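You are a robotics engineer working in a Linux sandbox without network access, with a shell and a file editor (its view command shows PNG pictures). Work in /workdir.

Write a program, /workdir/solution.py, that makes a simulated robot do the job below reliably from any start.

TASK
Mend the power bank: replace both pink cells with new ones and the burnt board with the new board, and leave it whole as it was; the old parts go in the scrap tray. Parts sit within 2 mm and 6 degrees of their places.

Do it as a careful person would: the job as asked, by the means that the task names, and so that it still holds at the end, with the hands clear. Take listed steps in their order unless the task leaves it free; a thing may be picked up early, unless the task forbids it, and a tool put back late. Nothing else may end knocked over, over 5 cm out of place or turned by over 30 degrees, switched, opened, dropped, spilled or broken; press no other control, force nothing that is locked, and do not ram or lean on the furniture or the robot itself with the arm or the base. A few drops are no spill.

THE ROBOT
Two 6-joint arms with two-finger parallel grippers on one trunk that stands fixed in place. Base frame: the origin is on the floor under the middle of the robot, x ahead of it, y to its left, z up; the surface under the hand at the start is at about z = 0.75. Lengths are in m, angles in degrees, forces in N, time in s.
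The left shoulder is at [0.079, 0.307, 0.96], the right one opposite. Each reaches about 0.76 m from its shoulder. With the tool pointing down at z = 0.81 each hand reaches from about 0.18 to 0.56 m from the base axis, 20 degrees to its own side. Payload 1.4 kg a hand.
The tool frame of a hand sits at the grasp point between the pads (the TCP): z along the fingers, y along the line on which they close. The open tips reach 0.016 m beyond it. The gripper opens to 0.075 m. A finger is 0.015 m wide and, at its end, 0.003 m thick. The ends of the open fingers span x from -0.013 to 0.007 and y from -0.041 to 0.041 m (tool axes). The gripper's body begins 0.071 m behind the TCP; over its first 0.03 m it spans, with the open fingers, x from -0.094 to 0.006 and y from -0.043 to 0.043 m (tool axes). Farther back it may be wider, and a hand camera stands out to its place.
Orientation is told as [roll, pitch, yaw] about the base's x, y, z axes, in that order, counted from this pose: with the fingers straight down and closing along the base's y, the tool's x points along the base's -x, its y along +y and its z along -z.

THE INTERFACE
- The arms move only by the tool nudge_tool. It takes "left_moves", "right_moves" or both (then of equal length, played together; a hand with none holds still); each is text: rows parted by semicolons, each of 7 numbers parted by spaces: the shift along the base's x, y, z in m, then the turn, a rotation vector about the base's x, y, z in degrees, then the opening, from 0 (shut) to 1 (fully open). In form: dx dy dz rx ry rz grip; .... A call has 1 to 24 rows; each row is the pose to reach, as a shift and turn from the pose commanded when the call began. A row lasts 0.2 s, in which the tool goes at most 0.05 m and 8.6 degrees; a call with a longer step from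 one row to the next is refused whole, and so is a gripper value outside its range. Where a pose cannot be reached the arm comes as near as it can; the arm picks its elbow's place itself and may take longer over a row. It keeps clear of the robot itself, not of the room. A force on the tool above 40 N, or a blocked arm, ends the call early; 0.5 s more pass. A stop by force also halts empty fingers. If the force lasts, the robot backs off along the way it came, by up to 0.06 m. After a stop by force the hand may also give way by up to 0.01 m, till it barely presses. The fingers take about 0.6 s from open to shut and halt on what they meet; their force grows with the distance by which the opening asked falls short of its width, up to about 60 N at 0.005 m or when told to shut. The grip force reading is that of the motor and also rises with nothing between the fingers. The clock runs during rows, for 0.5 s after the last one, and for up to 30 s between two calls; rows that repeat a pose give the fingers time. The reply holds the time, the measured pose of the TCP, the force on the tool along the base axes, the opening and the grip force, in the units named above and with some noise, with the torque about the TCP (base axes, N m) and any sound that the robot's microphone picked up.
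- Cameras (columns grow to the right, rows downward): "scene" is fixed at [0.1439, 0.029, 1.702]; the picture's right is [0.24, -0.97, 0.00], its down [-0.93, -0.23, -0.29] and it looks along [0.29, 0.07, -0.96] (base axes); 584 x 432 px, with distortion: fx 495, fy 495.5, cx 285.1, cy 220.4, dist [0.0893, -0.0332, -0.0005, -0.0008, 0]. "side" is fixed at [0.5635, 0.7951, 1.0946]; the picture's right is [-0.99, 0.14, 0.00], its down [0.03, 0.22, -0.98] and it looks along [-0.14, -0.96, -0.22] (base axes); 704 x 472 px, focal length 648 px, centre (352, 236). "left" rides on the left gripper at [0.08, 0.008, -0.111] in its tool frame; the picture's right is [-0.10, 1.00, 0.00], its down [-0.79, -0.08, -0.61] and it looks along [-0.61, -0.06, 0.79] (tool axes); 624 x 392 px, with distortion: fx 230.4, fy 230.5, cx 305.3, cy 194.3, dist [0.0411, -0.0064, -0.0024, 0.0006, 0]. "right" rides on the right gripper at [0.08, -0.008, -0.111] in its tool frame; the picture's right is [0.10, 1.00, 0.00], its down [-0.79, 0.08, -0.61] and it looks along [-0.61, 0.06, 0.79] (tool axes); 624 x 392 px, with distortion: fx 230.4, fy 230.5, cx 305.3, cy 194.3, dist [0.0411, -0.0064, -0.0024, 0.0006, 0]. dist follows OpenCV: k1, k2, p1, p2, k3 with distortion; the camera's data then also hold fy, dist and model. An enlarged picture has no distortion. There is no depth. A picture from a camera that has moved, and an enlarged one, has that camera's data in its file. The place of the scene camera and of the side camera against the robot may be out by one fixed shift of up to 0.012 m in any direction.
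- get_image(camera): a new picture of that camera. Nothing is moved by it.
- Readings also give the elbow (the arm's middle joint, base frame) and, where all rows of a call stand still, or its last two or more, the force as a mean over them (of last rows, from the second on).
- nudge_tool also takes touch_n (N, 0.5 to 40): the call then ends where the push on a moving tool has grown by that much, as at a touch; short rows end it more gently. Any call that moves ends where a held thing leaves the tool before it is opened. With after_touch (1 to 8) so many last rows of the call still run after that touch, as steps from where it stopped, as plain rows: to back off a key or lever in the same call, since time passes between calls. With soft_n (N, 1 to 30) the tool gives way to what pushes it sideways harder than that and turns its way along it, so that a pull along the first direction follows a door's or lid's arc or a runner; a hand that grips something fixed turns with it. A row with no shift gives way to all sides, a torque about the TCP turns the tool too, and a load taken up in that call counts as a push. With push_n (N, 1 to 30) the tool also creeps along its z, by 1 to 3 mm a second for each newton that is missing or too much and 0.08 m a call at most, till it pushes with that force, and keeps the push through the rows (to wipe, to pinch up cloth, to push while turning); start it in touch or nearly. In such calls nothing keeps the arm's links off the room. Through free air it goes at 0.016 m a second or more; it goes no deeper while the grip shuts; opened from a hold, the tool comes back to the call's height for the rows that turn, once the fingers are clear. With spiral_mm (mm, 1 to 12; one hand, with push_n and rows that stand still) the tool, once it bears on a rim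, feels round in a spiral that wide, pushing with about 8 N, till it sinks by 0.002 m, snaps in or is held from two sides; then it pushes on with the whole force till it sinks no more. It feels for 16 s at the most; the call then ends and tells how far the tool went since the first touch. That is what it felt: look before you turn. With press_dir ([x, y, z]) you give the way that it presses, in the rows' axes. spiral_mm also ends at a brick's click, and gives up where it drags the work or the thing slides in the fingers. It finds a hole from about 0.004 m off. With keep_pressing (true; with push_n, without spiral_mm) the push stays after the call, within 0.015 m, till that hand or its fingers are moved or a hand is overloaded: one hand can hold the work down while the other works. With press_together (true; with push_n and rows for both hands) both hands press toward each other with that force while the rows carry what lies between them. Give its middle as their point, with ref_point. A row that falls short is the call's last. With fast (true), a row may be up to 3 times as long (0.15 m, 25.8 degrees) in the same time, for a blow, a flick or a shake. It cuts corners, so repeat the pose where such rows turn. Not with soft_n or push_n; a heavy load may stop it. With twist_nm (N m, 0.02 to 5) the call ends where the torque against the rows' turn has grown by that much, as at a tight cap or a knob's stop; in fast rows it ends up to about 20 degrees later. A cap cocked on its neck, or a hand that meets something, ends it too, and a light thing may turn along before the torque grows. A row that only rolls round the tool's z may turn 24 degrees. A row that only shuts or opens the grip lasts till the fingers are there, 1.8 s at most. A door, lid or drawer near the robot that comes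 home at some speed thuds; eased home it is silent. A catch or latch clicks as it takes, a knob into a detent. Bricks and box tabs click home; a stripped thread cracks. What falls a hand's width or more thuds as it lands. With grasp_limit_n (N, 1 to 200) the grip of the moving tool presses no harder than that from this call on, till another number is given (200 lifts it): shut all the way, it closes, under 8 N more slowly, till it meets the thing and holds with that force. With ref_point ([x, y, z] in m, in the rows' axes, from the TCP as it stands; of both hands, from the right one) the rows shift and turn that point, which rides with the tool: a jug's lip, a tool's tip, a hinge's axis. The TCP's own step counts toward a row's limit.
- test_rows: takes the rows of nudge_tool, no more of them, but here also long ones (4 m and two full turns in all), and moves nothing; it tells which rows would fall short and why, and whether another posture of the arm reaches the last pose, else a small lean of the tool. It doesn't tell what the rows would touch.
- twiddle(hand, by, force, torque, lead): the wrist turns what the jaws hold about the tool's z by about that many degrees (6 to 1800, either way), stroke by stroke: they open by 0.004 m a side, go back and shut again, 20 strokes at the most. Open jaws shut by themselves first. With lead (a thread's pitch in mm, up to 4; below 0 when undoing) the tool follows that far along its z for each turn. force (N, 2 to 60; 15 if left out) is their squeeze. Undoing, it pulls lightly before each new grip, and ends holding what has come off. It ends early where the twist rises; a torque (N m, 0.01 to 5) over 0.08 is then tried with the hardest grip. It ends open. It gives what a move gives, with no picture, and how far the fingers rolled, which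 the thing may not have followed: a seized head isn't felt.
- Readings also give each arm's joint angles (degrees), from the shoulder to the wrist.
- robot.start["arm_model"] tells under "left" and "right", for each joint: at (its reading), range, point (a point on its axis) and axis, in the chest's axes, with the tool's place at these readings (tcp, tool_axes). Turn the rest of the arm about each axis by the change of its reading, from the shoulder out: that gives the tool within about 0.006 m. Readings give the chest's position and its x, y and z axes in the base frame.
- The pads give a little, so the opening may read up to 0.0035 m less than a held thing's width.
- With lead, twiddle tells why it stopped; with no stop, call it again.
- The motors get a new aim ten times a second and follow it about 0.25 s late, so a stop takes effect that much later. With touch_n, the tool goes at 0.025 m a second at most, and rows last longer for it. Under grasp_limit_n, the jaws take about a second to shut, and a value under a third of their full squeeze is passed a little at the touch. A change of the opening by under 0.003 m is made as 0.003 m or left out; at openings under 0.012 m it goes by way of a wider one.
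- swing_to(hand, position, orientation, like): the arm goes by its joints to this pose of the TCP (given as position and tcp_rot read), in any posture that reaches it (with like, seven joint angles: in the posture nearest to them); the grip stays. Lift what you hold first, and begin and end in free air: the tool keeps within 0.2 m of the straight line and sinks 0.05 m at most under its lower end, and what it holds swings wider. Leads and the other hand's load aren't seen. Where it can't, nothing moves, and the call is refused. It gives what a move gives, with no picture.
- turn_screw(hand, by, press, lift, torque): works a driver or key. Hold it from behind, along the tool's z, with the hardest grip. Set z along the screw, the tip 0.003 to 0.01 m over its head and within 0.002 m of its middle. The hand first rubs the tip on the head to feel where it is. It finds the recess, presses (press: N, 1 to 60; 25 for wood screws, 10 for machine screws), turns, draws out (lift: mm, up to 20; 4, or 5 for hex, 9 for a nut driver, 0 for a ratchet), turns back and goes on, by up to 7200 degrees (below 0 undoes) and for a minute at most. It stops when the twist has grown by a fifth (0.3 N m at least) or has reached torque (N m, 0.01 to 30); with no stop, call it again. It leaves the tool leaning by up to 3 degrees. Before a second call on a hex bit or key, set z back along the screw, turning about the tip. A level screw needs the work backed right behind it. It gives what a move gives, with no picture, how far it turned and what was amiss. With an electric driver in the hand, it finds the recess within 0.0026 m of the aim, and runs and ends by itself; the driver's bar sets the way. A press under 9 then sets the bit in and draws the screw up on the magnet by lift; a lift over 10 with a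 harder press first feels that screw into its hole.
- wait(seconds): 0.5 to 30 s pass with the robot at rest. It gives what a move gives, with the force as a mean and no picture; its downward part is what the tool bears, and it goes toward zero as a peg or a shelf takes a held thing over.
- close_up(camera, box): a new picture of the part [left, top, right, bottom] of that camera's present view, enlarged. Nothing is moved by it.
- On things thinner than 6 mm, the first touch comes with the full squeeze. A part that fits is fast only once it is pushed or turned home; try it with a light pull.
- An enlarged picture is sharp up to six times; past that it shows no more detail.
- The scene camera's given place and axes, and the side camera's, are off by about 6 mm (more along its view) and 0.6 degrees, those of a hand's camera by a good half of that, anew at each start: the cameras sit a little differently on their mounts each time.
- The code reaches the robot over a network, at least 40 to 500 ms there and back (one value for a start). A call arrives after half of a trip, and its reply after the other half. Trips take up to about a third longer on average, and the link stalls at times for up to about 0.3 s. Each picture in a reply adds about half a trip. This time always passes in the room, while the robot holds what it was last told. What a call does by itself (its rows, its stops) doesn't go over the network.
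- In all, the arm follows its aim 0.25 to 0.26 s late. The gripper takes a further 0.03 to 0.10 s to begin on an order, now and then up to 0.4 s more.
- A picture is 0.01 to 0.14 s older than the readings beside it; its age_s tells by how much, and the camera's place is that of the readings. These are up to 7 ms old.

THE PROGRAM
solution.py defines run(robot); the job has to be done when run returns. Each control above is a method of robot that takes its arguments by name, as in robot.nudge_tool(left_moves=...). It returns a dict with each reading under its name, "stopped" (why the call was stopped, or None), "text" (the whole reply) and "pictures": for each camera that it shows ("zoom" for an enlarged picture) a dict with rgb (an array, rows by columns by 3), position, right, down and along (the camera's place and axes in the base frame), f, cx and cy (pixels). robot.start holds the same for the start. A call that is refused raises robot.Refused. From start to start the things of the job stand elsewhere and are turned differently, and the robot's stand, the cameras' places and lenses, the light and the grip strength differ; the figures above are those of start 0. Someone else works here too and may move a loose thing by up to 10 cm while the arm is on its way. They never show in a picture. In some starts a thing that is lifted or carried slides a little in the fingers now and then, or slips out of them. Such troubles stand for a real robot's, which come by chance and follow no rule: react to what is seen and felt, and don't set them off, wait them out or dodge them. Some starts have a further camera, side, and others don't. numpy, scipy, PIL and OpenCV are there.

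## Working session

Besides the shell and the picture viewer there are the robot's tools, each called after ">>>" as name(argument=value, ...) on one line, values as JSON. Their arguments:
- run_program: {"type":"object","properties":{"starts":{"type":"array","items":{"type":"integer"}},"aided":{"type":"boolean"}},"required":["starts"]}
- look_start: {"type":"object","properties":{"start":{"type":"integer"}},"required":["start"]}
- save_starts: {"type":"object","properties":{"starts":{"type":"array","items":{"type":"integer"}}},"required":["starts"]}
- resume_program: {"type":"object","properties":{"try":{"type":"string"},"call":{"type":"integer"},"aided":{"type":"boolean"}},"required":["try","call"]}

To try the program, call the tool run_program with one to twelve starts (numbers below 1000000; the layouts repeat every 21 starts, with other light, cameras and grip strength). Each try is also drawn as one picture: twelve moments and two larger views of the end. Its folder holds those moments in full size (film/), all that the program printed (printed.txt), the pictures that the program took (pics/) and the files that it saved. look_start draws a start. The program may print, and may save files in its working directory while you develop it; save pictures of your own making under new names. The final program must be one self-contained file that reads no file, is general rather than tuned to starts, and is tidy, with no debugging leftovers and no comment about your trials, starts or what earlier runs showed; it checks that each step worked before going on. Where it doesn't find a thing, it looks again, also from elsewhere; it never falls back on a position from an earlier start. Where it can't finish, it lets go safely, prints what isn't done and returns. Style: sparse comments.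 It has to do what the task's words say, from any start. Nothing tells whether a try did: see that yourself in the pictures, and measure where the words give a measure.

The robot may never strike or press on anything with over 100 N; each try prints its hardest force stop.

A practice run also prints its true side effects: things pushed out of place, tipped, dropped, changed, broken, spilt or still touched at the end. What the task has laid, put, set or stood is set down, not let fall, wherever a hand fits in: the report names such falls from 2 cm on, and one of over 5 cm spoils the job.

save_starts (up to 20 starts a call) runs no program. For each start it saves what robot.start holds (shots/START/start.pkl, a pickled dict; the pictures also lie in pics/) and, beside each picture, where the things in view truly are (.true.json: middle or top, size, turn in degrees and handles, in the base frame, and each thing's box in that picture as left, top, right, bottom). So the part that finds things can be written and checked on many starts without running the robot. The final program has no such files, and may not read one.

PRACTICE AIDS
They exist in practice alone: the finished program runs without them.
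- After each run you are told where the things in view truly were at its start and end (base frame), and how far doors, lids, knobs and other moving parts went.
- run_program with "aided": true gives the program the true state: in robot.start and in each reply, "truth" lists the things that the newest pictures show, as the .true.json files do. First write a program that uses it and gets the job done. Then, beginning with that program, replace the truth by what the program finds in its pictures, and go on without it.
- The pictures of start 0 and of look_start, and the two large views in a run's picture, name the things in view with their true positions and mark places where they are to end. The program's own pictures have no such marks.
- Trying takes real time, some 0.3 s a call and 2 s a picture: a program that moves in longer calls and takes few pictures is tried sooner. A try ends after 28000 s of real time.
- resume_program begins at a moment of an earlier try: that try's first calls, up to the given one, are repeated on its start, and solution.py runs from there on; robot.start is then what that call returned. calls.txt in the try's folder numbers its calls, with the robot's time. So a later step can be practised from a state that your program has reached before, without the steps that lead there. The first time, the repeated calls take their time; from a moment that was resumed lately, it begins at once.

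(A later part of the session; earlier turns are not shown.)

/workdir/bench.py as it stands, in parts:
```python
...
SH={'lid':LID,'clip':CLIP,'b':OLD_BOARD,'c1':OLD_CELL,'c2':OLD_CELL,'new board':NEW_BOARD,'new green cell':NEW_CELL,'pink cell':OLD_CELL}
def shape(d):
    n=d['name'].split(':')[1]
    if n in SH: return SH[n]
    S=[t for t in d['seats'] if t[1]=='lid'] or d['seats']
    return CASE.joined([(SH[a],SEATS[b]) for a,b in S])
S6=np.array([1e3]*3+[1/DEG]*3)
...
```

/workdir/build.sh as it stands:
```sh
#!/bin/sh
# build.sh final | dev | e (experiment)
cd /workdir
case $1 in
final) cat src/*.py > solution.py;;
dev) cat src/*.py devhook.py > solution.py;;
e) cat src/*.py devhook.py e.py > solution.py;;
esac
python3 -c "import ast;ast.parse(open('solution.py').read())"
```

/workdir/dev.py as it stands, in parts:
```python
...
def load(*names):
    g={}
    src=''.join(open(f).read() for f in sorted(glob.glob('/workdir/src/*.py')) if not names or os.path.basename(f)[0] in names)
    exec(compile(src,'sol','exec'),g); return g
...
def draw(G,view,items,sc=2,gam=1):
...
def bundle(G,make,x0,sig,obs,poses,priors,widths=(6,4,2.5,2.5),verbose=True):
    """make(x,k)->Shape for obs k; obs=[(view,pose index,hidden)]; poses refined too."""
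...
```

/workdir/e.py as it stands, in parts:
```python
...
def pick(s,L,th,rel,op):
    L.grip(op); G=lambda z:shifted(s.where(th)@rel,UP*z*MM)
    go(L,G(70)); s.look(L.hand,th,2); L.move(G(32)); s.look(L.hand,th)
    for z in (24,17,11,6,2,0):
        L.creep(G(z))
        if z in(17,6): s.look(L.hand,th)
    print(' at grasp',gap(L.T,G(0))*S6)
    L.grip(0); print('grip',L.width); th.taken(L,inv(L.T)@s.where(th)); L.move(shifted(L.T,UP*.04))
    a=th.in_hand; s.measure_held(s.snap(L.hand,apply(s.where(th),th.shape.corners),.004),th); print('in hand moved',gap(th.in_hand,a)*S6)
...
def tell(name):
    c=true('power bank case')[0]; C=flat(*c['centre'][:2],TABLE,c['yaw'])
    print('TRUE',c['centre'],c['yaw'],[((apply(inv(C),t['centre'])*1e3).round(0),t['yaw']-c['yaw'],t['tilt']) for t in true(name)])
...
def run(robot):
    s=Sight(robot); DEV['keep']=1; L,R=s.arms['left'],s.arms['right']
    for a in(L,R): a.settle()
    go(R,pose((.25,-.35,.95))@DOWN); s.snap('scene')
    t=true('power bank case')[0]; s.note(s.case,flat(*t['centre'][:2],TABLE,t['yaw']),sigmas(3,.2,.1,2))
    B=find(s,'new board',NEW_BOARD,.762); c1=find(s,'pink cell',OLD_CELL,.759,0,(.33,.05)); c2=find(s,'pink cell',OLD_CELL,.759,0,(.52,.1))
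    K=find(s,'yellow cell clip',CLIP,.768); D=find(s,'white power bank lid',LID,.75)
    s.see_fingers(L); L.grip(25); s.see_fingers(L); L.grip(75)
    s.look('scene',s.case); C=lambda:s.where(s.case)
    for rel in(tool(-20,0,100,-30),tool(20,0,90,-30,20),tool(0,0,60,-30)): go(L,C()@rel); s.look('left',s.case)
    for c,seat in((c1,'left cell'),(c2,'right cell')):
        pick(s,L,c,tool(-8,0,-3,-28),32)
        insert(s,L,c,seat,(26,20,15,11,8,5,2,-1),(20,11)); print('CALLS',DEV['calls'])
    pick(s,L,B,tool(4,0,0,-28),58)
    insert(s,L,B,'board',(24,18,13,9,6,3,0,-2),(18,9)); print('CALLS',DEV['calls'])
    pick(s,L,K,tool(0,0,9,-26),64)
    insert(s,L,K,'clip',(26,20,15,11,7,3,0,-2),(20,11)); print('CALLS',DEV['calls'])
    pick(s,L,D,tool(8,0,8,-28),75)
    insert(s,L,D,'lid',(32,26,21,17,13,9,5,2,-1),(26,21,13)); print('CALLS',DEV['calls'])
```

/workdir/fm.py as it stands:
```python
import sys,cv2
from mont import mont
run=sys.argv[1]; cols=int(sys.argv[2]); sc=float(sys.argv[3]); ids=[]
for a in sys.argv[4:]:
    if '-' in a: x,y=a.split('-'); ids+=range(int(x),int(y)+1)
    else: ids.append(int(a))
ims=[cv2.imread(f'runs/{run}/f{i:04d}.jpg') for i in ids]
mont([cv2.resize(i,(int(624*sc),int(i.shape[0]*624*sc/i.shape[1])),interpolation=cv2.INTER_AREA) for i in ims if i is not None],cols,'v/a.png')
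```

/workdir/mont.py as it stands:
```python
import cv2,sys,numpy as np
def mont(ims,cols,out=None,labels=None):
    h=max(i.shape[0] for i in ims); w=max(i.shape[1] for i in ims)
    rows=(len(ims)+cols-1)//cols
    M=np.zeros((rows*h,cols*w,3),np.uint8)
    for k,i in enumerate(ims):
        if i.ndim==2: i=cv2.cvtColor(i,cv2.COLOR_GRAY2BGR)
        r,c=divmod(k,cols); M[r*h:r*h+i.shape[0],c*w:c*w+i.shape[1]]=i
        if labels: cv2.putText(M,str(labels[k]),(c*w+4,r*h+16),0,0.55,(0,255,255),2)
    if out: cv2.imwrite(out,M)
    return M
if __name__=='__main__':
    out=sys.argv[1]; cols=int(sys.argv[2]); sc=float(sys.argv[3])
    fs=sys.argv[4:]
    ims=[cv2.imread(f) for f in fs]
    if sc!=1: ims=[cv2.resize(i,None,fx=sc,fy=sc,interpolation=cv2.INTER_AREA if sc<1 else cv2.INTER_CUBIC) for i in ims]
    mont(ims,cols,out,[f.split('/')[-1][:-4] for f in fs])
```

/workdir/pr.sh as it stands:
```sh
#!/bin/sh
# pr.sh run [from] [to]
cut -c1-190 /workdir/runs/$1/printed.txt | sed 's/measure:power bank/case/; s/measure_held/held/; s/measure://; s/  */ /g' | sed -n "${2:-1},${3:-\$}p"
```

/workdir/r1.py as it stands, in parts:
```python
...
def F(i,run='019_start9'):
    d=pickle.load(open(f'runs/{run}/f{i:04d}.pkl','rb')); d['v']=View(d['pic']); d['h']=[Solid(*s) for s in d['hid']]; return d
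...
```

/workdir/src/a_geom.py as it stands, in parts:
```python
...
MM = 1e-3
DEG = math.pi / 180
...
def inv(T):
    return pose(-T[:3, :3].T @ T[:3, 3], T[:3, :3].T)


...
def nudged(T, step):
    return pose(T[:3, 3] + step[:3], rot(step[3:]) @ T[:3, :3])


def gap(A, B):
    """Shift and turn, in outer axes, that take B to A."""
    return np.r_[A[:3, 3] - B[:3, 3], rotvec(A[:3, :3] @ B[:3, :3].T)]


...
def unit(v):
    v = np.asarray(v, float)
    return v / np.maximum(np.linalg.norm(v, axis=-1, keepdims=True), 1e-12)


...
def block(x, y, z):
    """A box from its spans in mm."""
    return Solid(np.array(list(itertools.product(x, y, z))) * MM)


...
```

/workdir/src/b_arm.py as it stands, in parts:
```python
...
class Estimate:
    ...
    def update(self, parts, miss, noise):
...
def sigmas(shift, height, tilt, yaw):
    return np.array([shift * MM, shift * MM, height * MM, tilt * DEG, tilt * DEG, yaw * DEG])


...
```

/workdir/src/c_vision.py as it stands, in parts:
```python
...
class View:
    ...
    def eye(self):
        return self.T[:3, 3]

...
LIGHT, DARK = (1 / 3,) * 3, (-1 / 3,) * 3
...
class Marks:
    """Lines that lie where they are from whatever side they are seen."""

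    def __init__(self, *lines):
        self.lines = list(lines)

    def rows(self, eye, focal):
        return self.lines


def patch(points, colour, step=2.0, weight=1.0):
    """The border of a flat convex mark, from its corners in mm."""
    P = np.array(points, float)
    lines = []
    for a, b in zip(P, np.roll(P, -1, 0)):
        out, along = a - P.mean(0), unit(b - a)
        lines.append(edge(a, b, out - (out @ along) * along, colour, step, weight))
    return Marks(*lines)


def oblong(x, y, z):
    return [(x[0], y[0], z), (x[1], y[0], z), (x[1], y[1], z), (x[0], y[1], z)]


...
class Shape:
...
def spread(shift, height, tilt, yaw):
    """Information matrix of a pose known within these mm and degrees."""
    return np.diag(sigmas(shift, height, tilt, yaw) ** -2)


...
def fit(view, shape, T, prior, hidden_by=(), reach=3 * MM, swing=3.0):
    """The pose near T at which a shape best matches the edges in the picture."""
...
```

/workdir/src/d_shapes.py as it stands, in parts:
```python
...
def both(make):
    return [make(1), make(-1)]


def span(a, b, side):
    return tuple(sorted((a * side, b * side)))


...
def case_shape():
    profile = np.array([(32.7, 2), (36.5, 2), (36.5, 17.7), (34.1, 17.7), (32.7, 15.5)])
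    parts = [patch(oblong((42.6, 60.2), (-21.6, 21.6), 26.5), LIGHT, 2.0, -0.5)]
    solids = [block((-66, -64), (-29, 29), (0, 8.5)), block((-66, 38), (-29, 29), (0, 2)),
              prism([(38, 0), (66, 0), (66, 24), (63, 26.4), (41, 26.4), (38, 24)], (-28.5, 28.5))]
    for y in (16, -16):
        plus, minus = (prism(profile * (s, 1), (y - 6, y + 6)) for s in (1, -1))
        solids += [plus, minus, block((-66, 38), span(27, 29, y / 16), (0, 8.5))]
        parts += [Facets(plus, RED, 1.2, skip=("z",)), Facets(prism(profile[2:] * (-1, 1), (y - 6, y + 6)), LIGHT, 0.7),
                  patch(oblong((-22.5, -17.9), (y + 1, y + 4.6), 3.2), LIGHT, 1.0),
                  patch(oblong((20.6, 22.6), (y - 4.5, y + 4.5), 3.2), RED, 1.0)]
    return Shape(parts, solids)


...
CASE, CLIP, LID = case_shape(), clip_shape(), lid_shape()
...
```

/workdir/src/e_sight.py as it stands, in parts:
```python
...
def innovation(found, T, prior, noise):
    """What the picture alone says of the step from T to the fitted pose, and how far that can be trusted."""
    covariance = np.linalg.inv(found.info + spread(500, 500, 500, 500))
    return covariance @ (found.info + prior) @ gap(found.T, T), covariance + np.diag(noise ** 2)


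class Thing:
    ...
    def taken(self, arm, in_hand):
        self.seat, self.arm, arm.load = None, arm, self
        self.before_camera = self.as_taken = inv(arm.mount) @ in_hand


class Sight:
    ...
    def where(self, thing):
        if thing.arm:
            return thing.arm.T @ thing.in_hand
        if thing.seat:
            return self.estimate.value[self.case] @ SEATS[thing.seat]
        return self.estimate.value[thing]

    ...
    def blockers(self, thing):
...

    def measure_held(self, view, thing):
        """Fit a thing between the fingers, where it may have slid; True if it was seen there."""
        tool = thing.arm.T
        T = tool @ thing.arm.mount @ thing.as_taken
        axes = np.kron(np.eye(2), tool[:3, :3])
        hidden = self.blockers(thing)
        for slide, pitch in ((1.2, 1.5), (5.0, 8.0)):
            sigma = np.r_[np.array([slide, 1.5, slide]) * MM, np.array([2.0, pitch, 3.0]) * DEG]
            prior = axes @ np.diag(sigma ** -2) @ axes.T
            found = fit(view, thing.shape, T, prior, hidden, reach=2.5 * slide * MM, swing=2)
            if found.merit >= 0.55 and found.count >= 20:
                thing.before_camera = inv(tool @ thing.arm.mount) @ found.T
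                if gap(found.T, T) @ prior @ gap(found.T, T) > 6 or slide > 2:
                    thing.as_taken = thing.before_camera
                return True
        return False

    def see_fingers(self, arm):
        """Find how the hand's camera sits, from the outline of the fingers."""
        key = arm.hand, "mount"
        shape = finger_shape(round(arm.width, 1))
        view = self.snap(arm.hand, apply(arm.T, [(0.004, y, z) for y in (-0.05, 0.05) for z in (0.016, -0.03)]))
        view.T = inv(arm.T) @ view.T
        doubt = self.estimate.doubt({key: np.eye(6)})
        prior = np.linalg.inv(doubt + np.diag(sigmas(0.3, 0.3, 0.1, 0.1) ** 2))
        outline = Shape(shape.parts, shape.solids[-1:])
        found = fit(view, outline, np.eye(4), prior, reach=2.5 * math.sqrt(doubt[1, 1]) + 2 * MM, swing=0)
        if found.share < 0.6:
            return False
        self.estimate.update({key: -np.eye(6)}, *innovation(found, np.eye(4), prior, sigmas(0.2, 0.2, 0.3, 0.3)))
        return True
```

View /workdir/v/a.png

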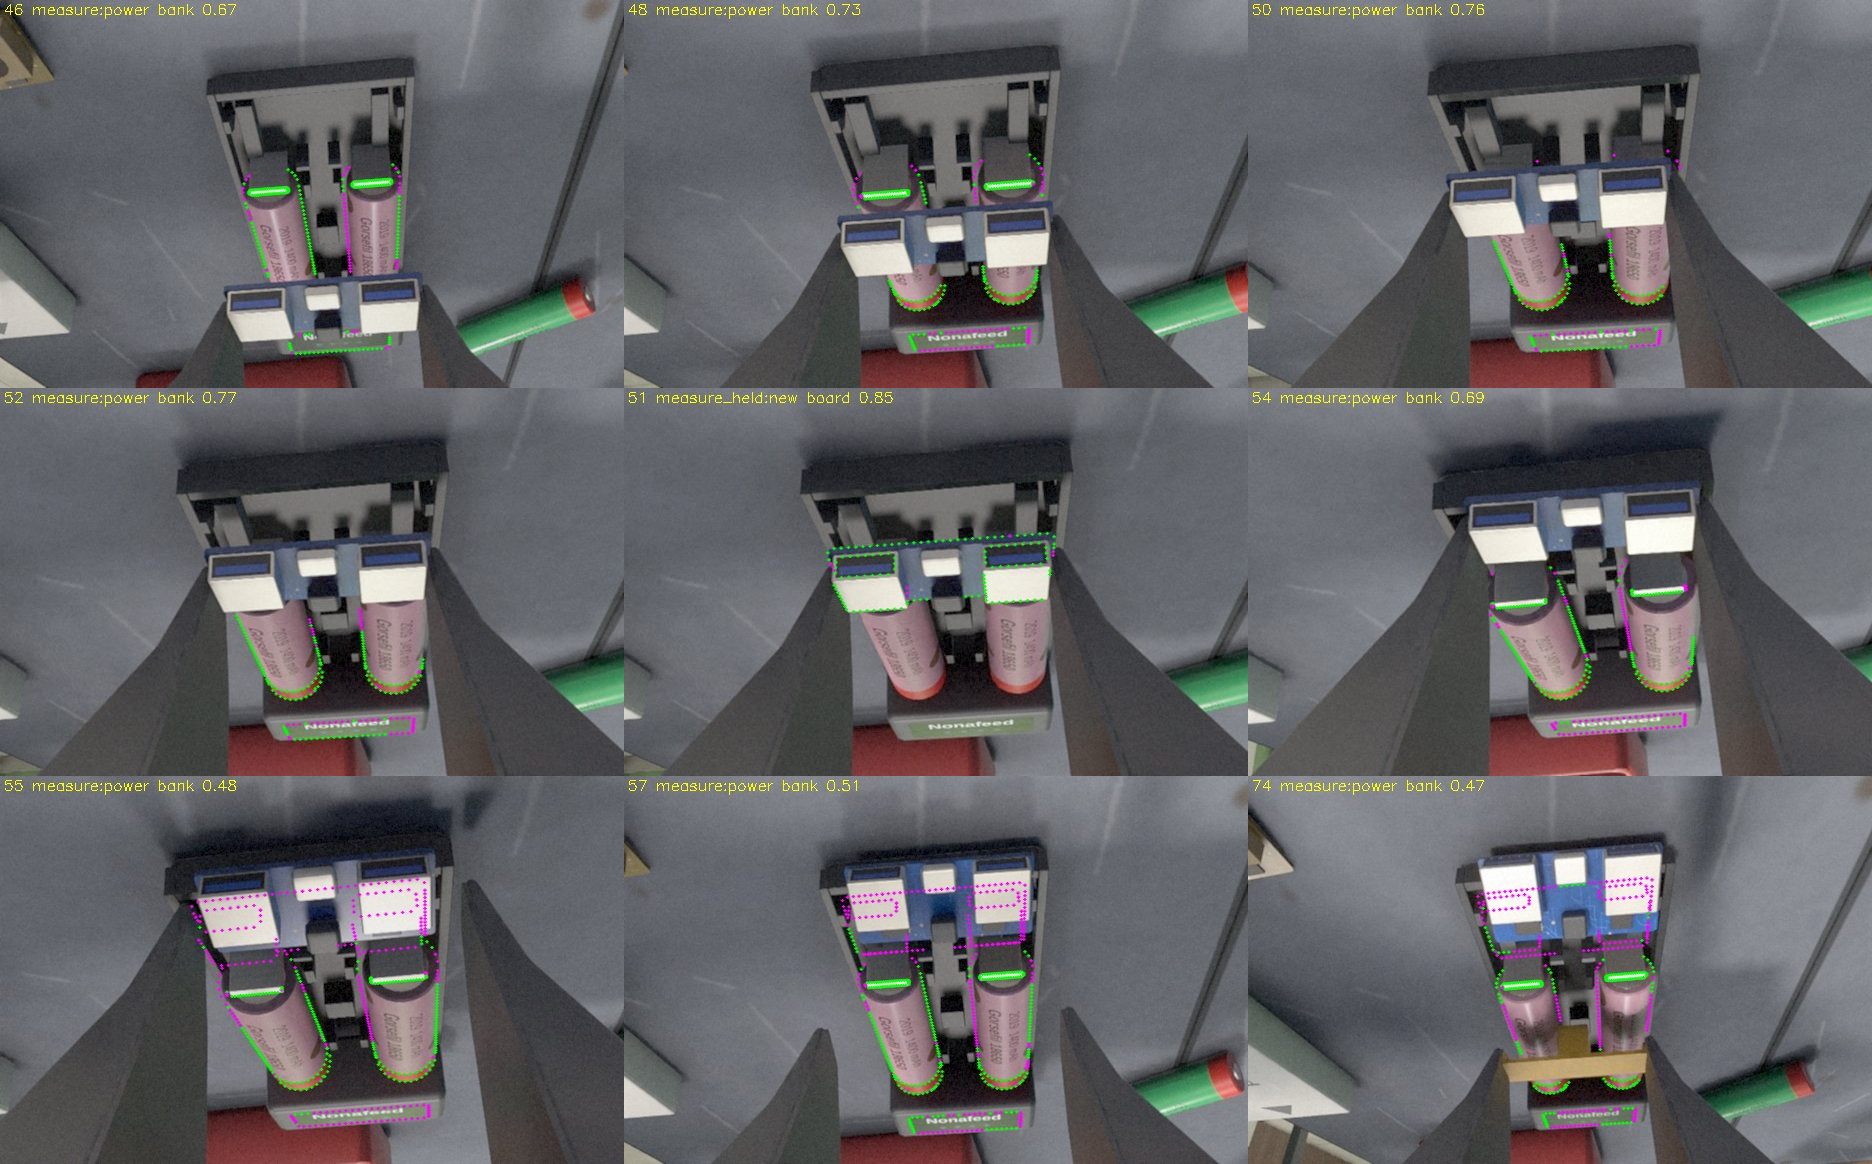

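```bash
cd /workdir
cat r1.py; cat bench.py; ./pr.sh 019_start9 | grep "fit" | tail -14 | cut -c1-80; python3 fm.py 019_start9 3 1 $(ls runs/019_start9/f*.jpg | tail -12 | sed 's/.*f0*//; s/.jpg//' | sed -n '1p;2p;4p;5p;6p;8p;9p;11p;12p')
```

```text
from dev import *
G=load(); globals().update({k:G[k] for k in G if not k.startswith('__')})
def F(i,run='019_start9'):
    d=pickle.load(open(f'runs/{run}/f{i:04d}.pkl','rb')); d['v']=View(d['pic']); d['h']=[Solid(*s) for s in d['hid']]; return d
if __name__=='__main__':
    d=F(75); T75=d['T']; print(T75[:3,3],yaw_of(T75))
    new=flat(T75[0,3]+.062,T75[1,3]+.007,.75,yaw_of(T75)-2)
    ims=[];out={}
    for i in range(75,87):
        d=F(i); T=T75 if i==75 else new
        r=fit(d['v'],CASE,T,spread(4,2,1,3),d['h'][:10],reach=.008,swing=4,rounds=WIDE); print(i,r.share,r.count,gap(r.T,T)*1e3)
        out[i]=r.T
        if i in(75,77,81,82,84,85): ims.append(ortho(G,d['v'],r.T,3,(-70,70),(-32,32),6,.6))
    pickle.dump(out,open('r1.pkl','wb'))
    mont(ims,2,'v/a.png')
from r1 import *
import time
SH={'lid':LID,'clip':CLIP,'b':OLD_BOARD,'c1':OLD_CELL,'c2':OLD_CELL,'new board':NEW_BOARD,'new green cell':NEW_CELL,'pink cell':OLD_CELL}
def shape(d):
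    n=d['name'].split(':')[1]
    if n in SH: return SH[n]
    S=[t for t in d['seats'] if t[1]=='lid'] or d['seats']
    return CASE.joined([(SH[a],SEATS[b]) for a,b in S])
S6=np.array([1e3]*3+[1/DEG]*3)
if __name__=='__main__':
    out=pickle.load(open('r1.pkl','rb')); rng=np.random.default_rng(0); ims=[]
    items=[('019_start9',i) for i in (6,7,9,15,22,23,24,28,36,38,46,48,59,61,62,71,73,75,77,78,82,83,84,86)]+[('020_start9',i) for i in(4,5,6,7,11,15,17,24,30)]
    t0=time.time(); n=0
    for run,i in items:
        d=F(i,run); sh=shape(d); T=d['T']
        if run[2]=='9' and i>75: T=out[i]; d['h']=d['h'][:10]
        R=[]
        for k in range(6):
            T0=nudged(T,rng.normal(size=6)*sigmas(3,2.5,1,2.5)); R.append(fit(d['v'],sh,T0,spread(4,3,1.2,3),d['h'],reach=.01,swing=7)); n+=1
        b=max(R,key=lambda r:r.merit)
        err=[np.abs(d['v'].project(apply(r.T,sh.corners))-d['v'].project(apply(b.T,sh.corners))).max()*norm(T[:3,3]-d['v'].eye)/d['v'].f[0]*1e3 for r in R]
        print(run,i,d['name'][8:],'best %.2f share %.2f'%(b.merit,b.share),np.array([r.merit for r in R]),np.round(err,1),(gap(b.T,T)*S6).round(1))
        if run[2]=='0': ims.append(draw(G,d['v'],[(sh,b.T,d['h'])],1,.6))
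    print((time.time()-t0)/n); mont(ims,3,'v/a.png')
 fit 73 c206 left case 0.82 174 [ 1. -0.5 -0.2 -0. -0.2 0.2]
 fit 74 c214 left c2 0.95 101 [ 2. -1.8 -0.9 0.7 -0. 0.3]
 fit 75 c220 left case 0.72 180 [-0. -0.5 2. -0.4 -0.2 -0.5]
 fit 76 c222 left case 0.01 1 [ 0.1 -0.2 0.1 -0. -0. -0. ]
 fit 77 c224 left case 0.07 47 [ 5. 0.5 0.5 -0.2 -0.2 -0.1]
 fit 78 c226 left case 0.10 52 [ 3.7 0.4 1. -0.1 -0.2 0. ]
 fit 79 c228 left case 0.10 50 [ 4.2 1.4 0.4 0. -0.2 0.4]
 fit 80 c230 left case 0.07 20 [ 1.1 2.3 -0.6 0.2 0. -0.1]
 fit 81 c233 scene case 0.00 0 [-0.2 0.1 0. 0. 0. 0. ]
 fit 82 c235 right case 0.03 9 [ 6.2 -0.7 0.7 0.1 -0.6 -0.9]
 fit 83 c237 right case 0.11 37 [ 3.1 -0.3 1.3 0. -0.3 -0.4]
 fit 84 c239 right case 0.01 2 [ 1.3 0.4 0.2 0. -0.2 -0.2]
 fit 85 c241 right case 0.08 27 [ 2.4 -0.5 0.5 -0. -0.1 -0.4]
 fit 86 c243 right case 0.06 28 [ 3.3 1.2 2.4 0.3 -0.7 -0.1]
```

View /workdir/v/a.png

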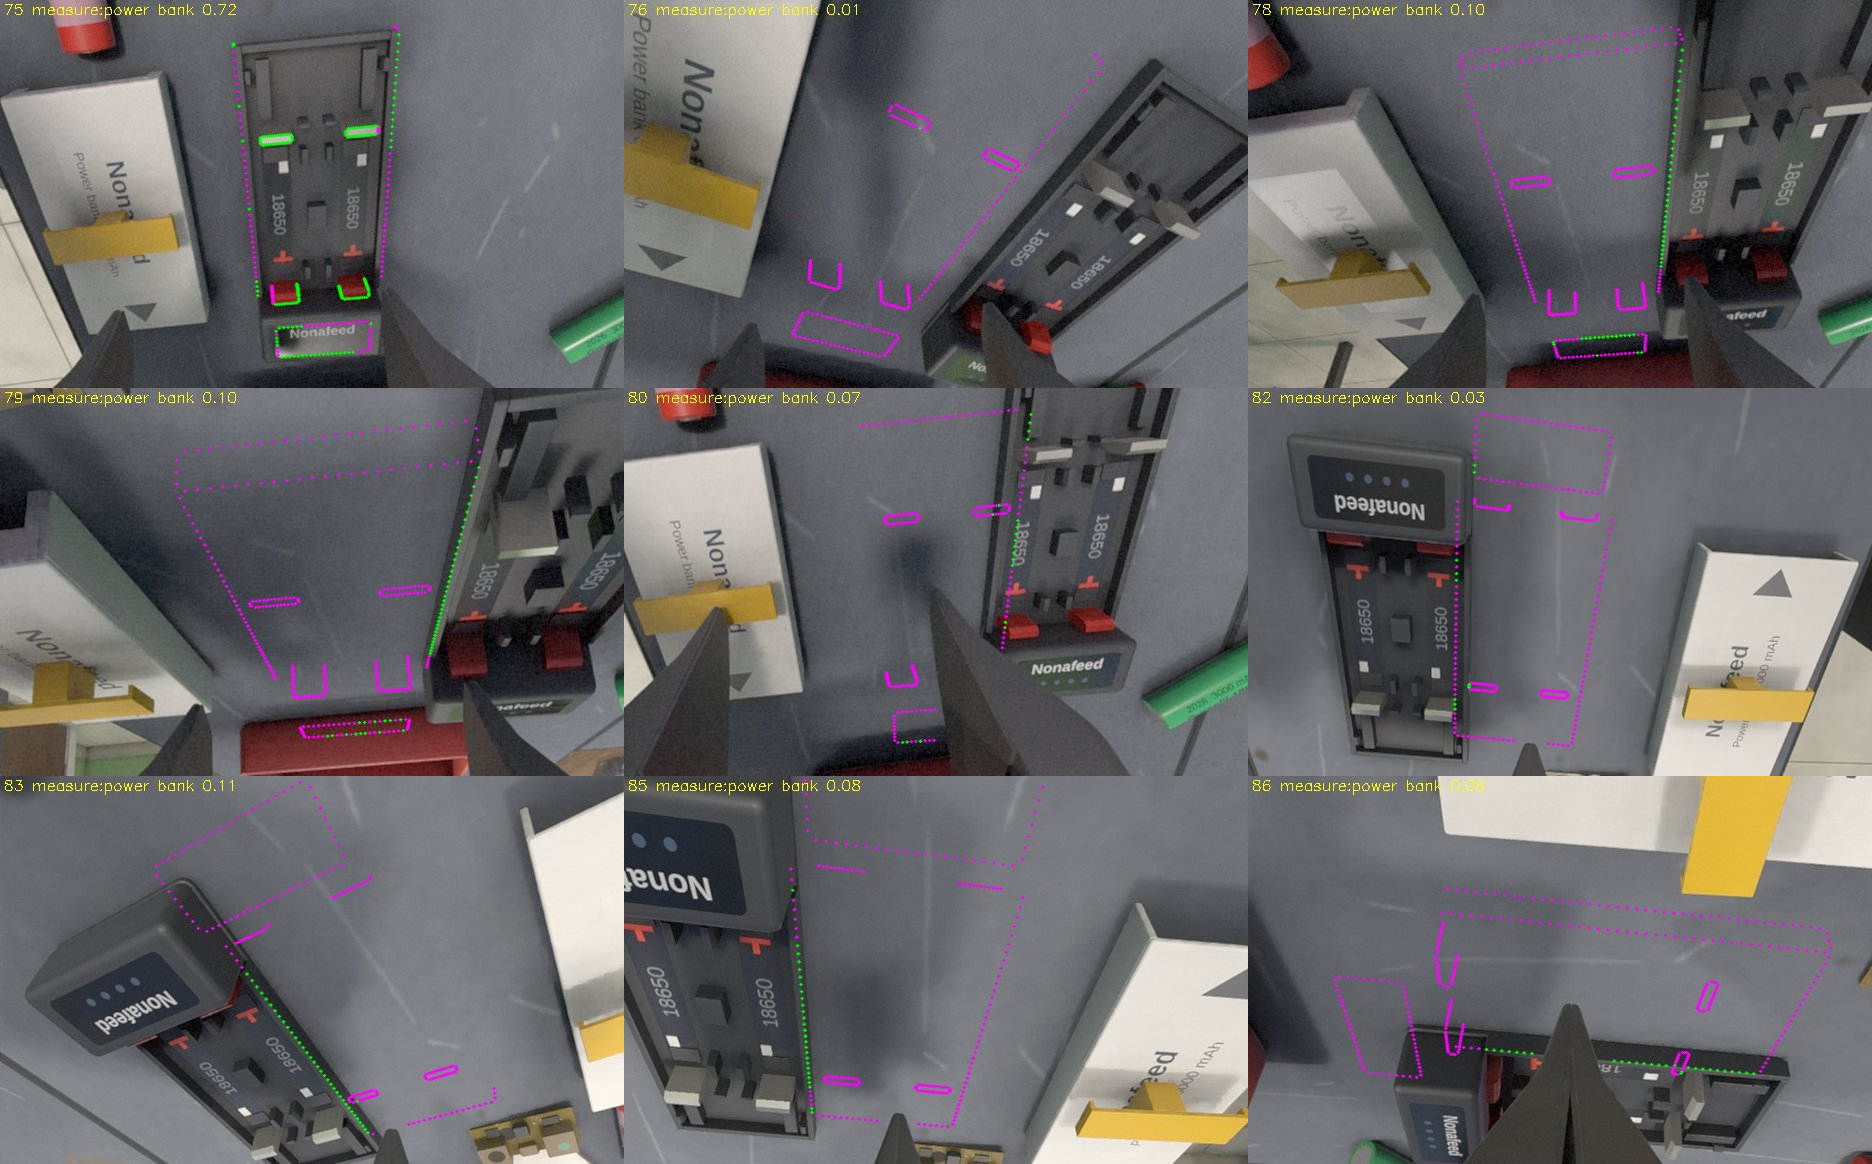

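```bash
cd /workdir; python3 - <<'E'
p='src/c_vision.py'; s=open(p).read()
s=s.replace('''    """Lines that lie where they are from whatever side they are seen."""

    def __init__(self, *lines):
        self.lines = list(lines)

    def rows(self, eye, focal):
        return self.lines


def patch(points, colour, step=2.0, weight=1.0):''','''    """Lines that stay where they are from any side; with facing, they count only when seen from that side."""

    def __init__(self, *lines, facing=None):
        self.lines, self.facing = list(lines), facing

    def rows(self, eye, focal):
        if self.facing is not None and unit(eye - self.lines[0][0, :3]) @ self.facing < 0.25:
            return []
        return self.lines


def patch(points, colour, step=2.0, weight=1.0, facing=None):''')
s=s.replace("    return Marks(*lines)\n\n\ndef oblong","    return Marks(*lines, facing=facing)\n\n\ndef oblong")
open(p,'w').write(s)
E
cat > r8.py <<'E'
from bench import *
SH.update({'yellow cell clip':CLIP,'white power bank lid':LID})
def walls(x):
    e,w,top,bot=x
    return [patch([(e,-w,bot),(e,w,bot),(e,w,top),(e,-w,top)],DARK,1.5,facing=(-1,0,0))]+[patch([(e,s*w,bot),(38,s*w,bot),(38,s*w,top),(e,s*w,top)],DARK,3,facing=(0,s,0)) for s in(1,-1)]
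out=pickle.load(open('r1.pkl','rb'))
items=[('019_start9',i) for i in(77,78,80,82,83,84,85,86,22,36,46,48,59)]+[('027_start9',i) for i in(4,5,6,12,14,16)]
obs=[];poses=[];shs=[]
for run,i in items:
    d=F(i,run)
    if 'power bank'!=d['name'].split(':')[1]: print('skip',run,i,d['name']); continue
    T=d['T']
    if run[2]=='9' and i>75: T=out[i]; d['h']=d['h'][:10]
    sh=shape(d); r=fit(d['v'],sh,T,spread(3,2,1,3),d['h'],reach=.004,swing=3)
    obs.append((d['v'],len(poses),d['h'])); poses.append(r.T); shs.append(sh)
make=lambda x,k:Shape(shs[k].parts+walls(x),[s for j,s in enumerate(shs[k].solids) if j not in(0,1,5,8)])
x,sd,P=bundle(G,make,[-66,29,8.5,0],1,obs,poses,[spread(3,2,.7,3)]*len(poses)); print(x,sd)
ims=[draw(G,v,[(make(x,k),P[k],h)],1,.6) for k,(v,j,h) in enumerate(obs)]
for k in range(len(P)): print((gap(P[k],poses[k])*S6).round(1))
mont(ims[:12]+ims[-4:],4,'v/a.png')
E
python3 r8.py
```

```text
skip 019_start9 22 measure:lid
skip 027_start9 12 measure_held:pink cell
skip 027_start9 14 measure_held:pink cell
skip 027_start9 16 measure_held:pink cell
w 6 median miss 0.36 4735
w 4 median miss 0.37 4736
w 2.5 median miss 0.32 4681
w 2.5 median miss 0.28 4674
[-64.61  28.43   8.03   0.15] [0.07 0.05 0.08 0.08]
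[-0.1 -0.3 -0.6 -0.5 -0.1  0.2]
[-0.  0.  0. -0.  0. -0.]
[ 0.1 -0.  -0.1 -0.   0.  -0. ]
[-0.  -0.   0.1  0.   0.   0. ]
[ 0. -0.  0.  0.  0.  0.]
[ 0.  0. -0.  0. -0.  0.]
[-0.1 -0.2  0.3 -0.1  0.  -0. ]
[-3.2 -0.2  1.2  0.2  0.7  0.1]
[ 0.  0.  0. -0. -0. -0.]
[-0.  -0.1 -0.  -0.1  0.   0. ]
[-0.1 -0.6 -0.4 -0.1  0.1 -0. ]
[-0.1 -0.3 -0.1 -0.1  0.1 -0. ]
[ 0.  -0.4 -0.4 -0.1  0.1 -0.1]
[ 0.  -0.  -0.1 -0.   0.  -0. ]
[-0. -0. -0.  0.  0. -0.]
```

View /workdir/v/a.png

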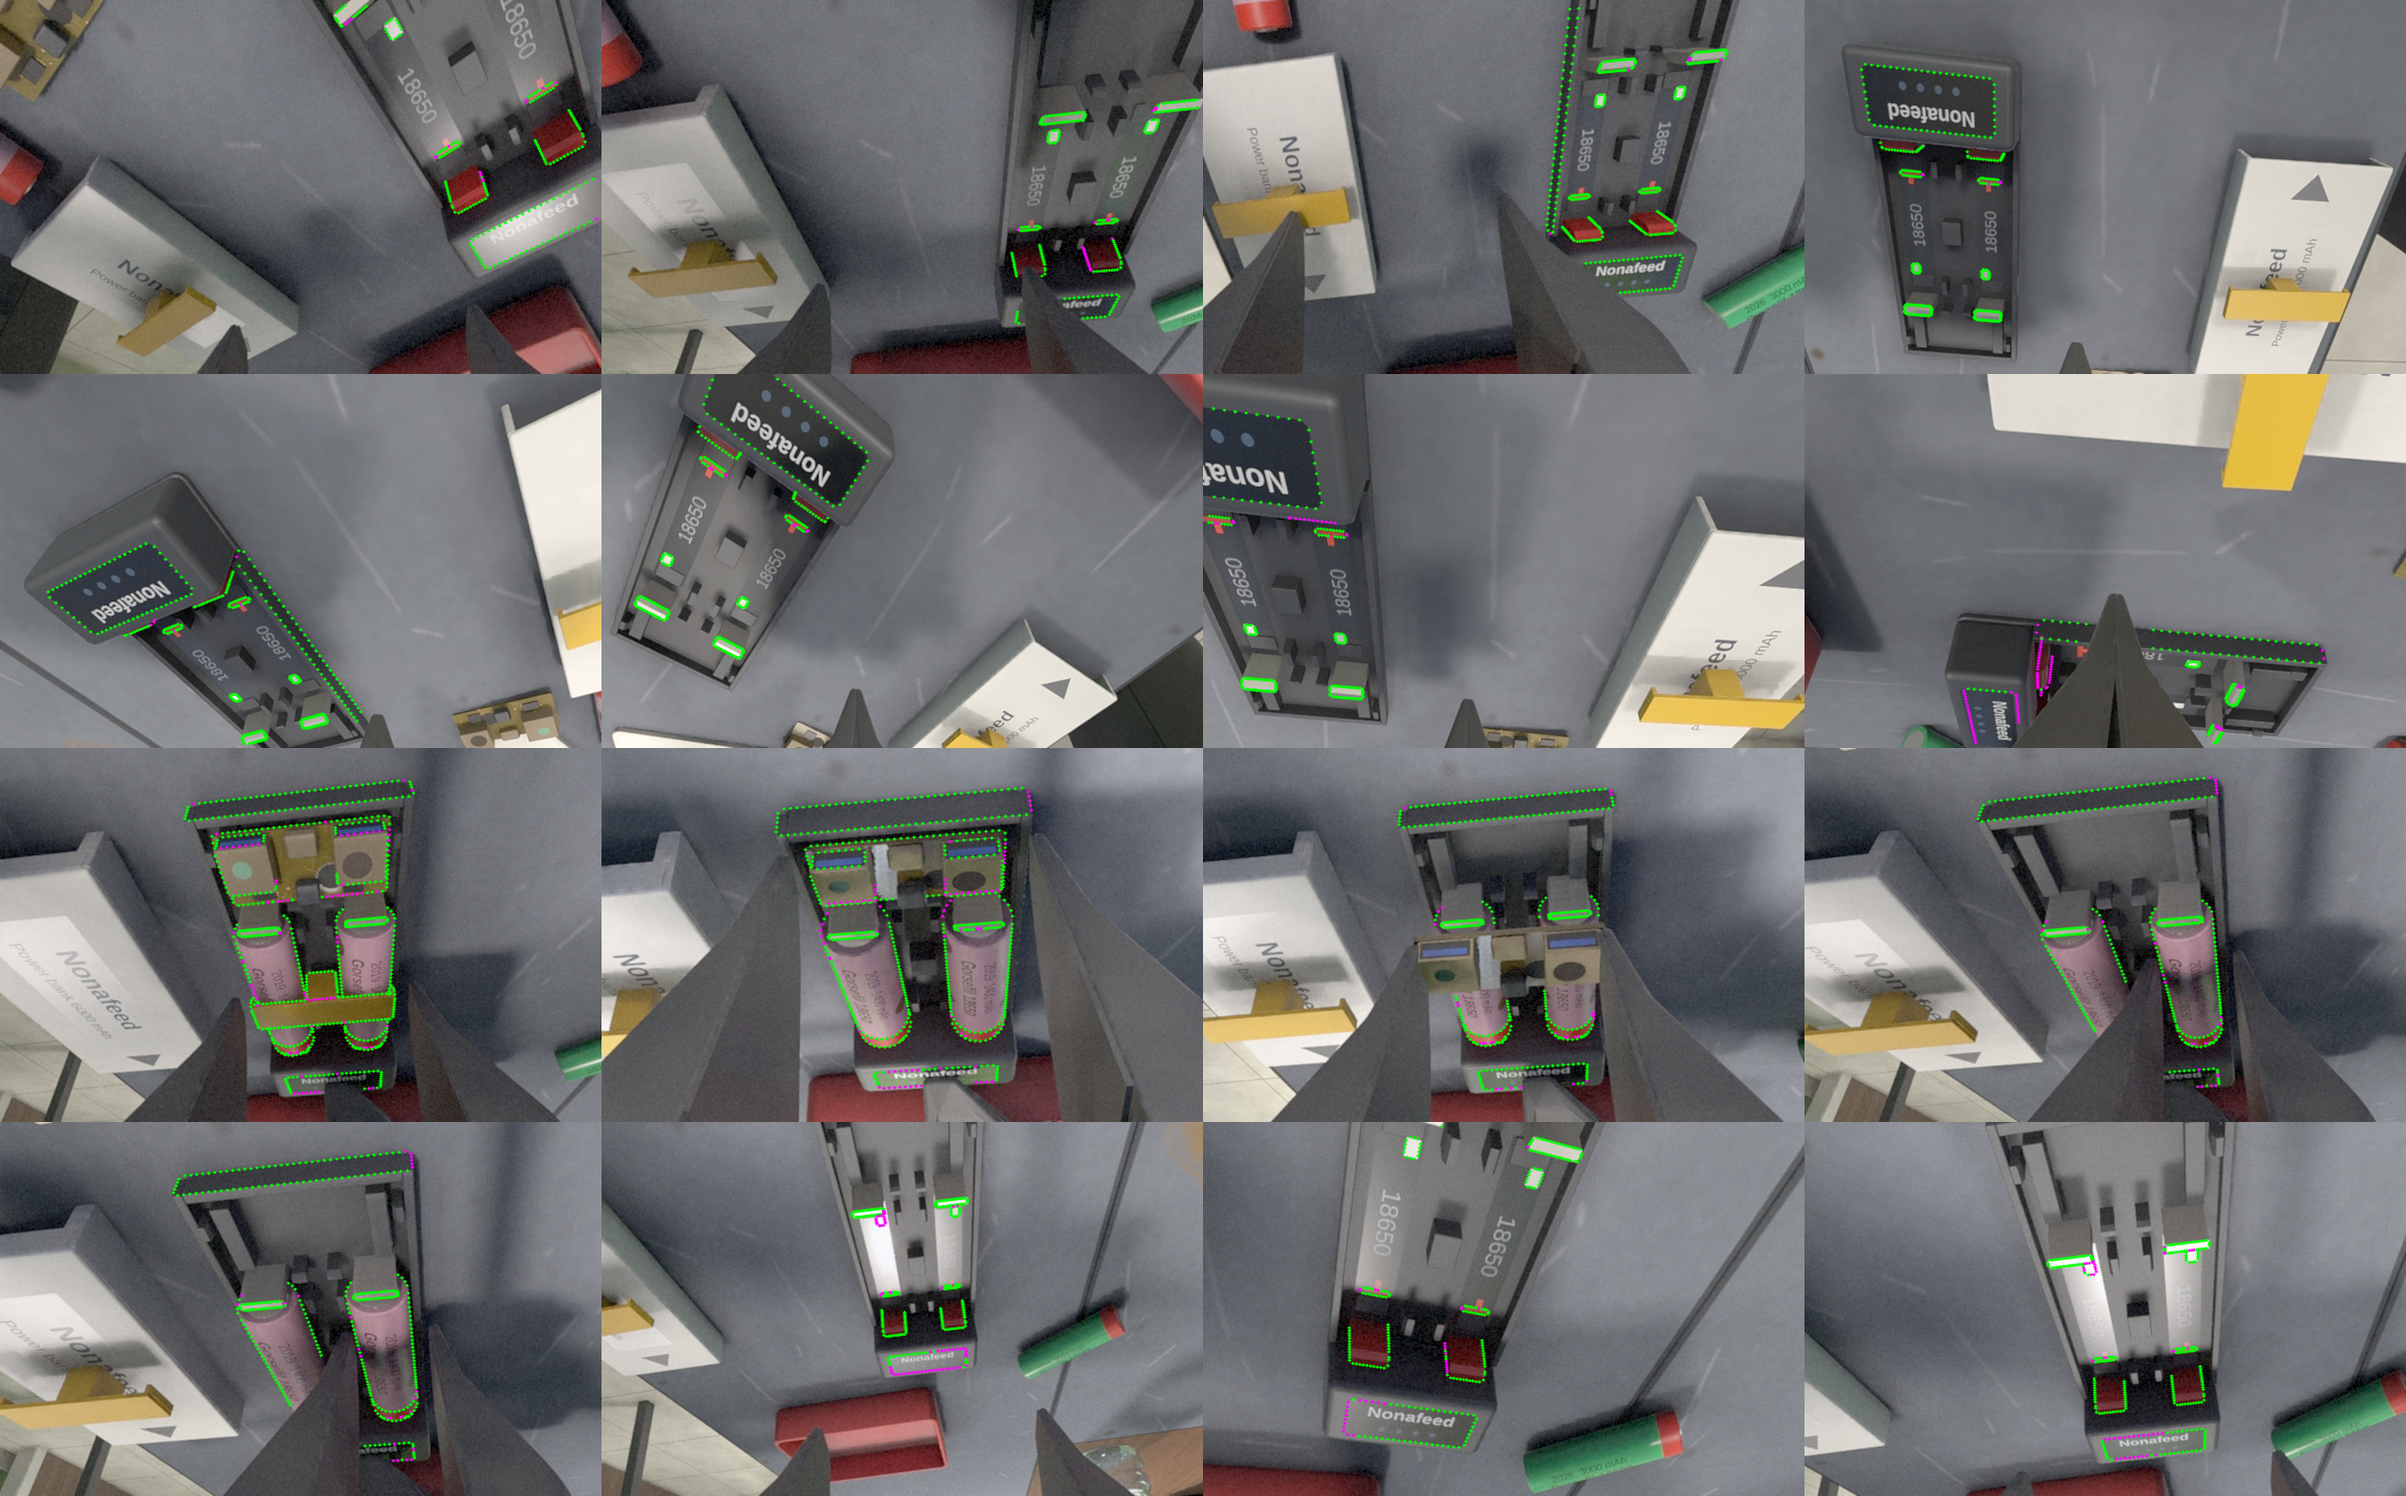

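```bash
cd /workdir; python3 - <<'E'
p='src/d_shapes.py'; s=open(p).read()
s=s.replace('''    parts = [patch(oblong((42.6, 60.2), (-21.6, 21.6), 26.5), LIGHT, 2.0, -0.5)]
    solids = [block((-66, -64), (-29, 29), (0, 8.5)), block((-66, 38), (-29, 29), (0, 2)),''','''    parts = [patch(oblong((42.6, 60.2), (-21.6, 21.6), 26.5), LIGHT, 2.0, -0.5),
             patch([(-64.7, y, z) for y, z in ((-28.5, 0), (28.5, 0), (28.5, 8), (-28.5, 8))], DARK, 1.5, facing=(-1, 0, 0))]
    parts += both(lambda s: patch([(x, 28.5 * s, z) for x, z in ((-64.7, 0), (38, 0), (38, 8), (-64.7, 8))], DARK, 3.0, 0.7,
                                  facing=(0, s, 0)))
    solids = [block((-64.5, -62.5), (-28, 28), (0, 8)), block((-64.5, 38), (-28, 28), (0, 2)),''')
s=s.replace("block((-66, 38), span(27, 29, y / 16), (0, 8.5))","block((-64.5, 38), span(26.4, 28.3, y / 16), (0, 8))")
open(p,'w').write(s)
p='src/e_sight.py'; s=open(p).read()
s=s.replace('''    return covariance @ (found.info + prior) @ gap(found.T, T), covariance + np.diag(noise ** 2)''','''    miss = covariance @ (found.info + prior) @ gap(found.T, T)
    return miss, covariance * max(1, found.count / 15) + np.diag(noise ** 2)''')
a=s.index('    def measure_held'); b=s.index('    def see_fingers')
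s=s[:a]+'''    def measure_held(self, view, thing):
        """Fit a thing between the fingers, where it may have slid; True if it was seen there."""
        tool = thing.arm.T
        T = tool @ thing.arm.mount @ thing.as_taken
        axes = np.kron(np.eye(2), tool[:3, :3])
        firm, slid = (axes @ np.diag(np.r_[np.array([slide, 0.8, slide]) * MM, np.array([1.5, pitch, 1.5]) * DEG] ** 2) @ axes.T
                      for slide, pitch in ((0.8, 0.8), (5.0, 8.0)))
        hidden = self.blockers(thing)
        for doubt, reach in ((3 * firm, 3.5 * MM), (slid, 12 * MM)):
            prior = np.linalg.inv(doubt)
            found = fit(view, thing.shape, T, prior, hidden, reach=reach, swing=2)
            if found.merit >= 0.55 and found.count >= 20:
                break
        else:
            return False
        miss, noise = innovation(found, T, prior, sigmas(0.15, 0.15, 0.4, 0.2))
        doubt = firm if miss @ np.linalg.solve(firm + noise, miss) < 14 else slid
        thing.before_camera = inv(tool @ thing.arm.mount) @ nudged(T, doubt @ np.linalg.solve(doubt + noise, miss))
        if doubt is slid:
            thing.as_taken = thing.before_camera
        return True

'''+s[b:]
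open(p,'w').write(s)
p='e.py'; s=open(p).read()
s=s.replace("th.taken(L,inv(L.T)@s.where(th));","th.taken(L,nudged(inv(rel),gap(inv(L.T)@s.where(th),inv(rel))*[1,0,1,0,1,0]));")
s=s.replace("tool(-8,0,-3,-28)","tool(-8,0,-1.5,-28)")
s=s.replace("for z in (24,17,11,6,2,0):","for z in (24,17,11,7,4,2,0):").replace("if z in(17,6)","if z in(17,7)")
open(p,'w').write(s)
E
./build.sh e
```

```text
(no output)
```

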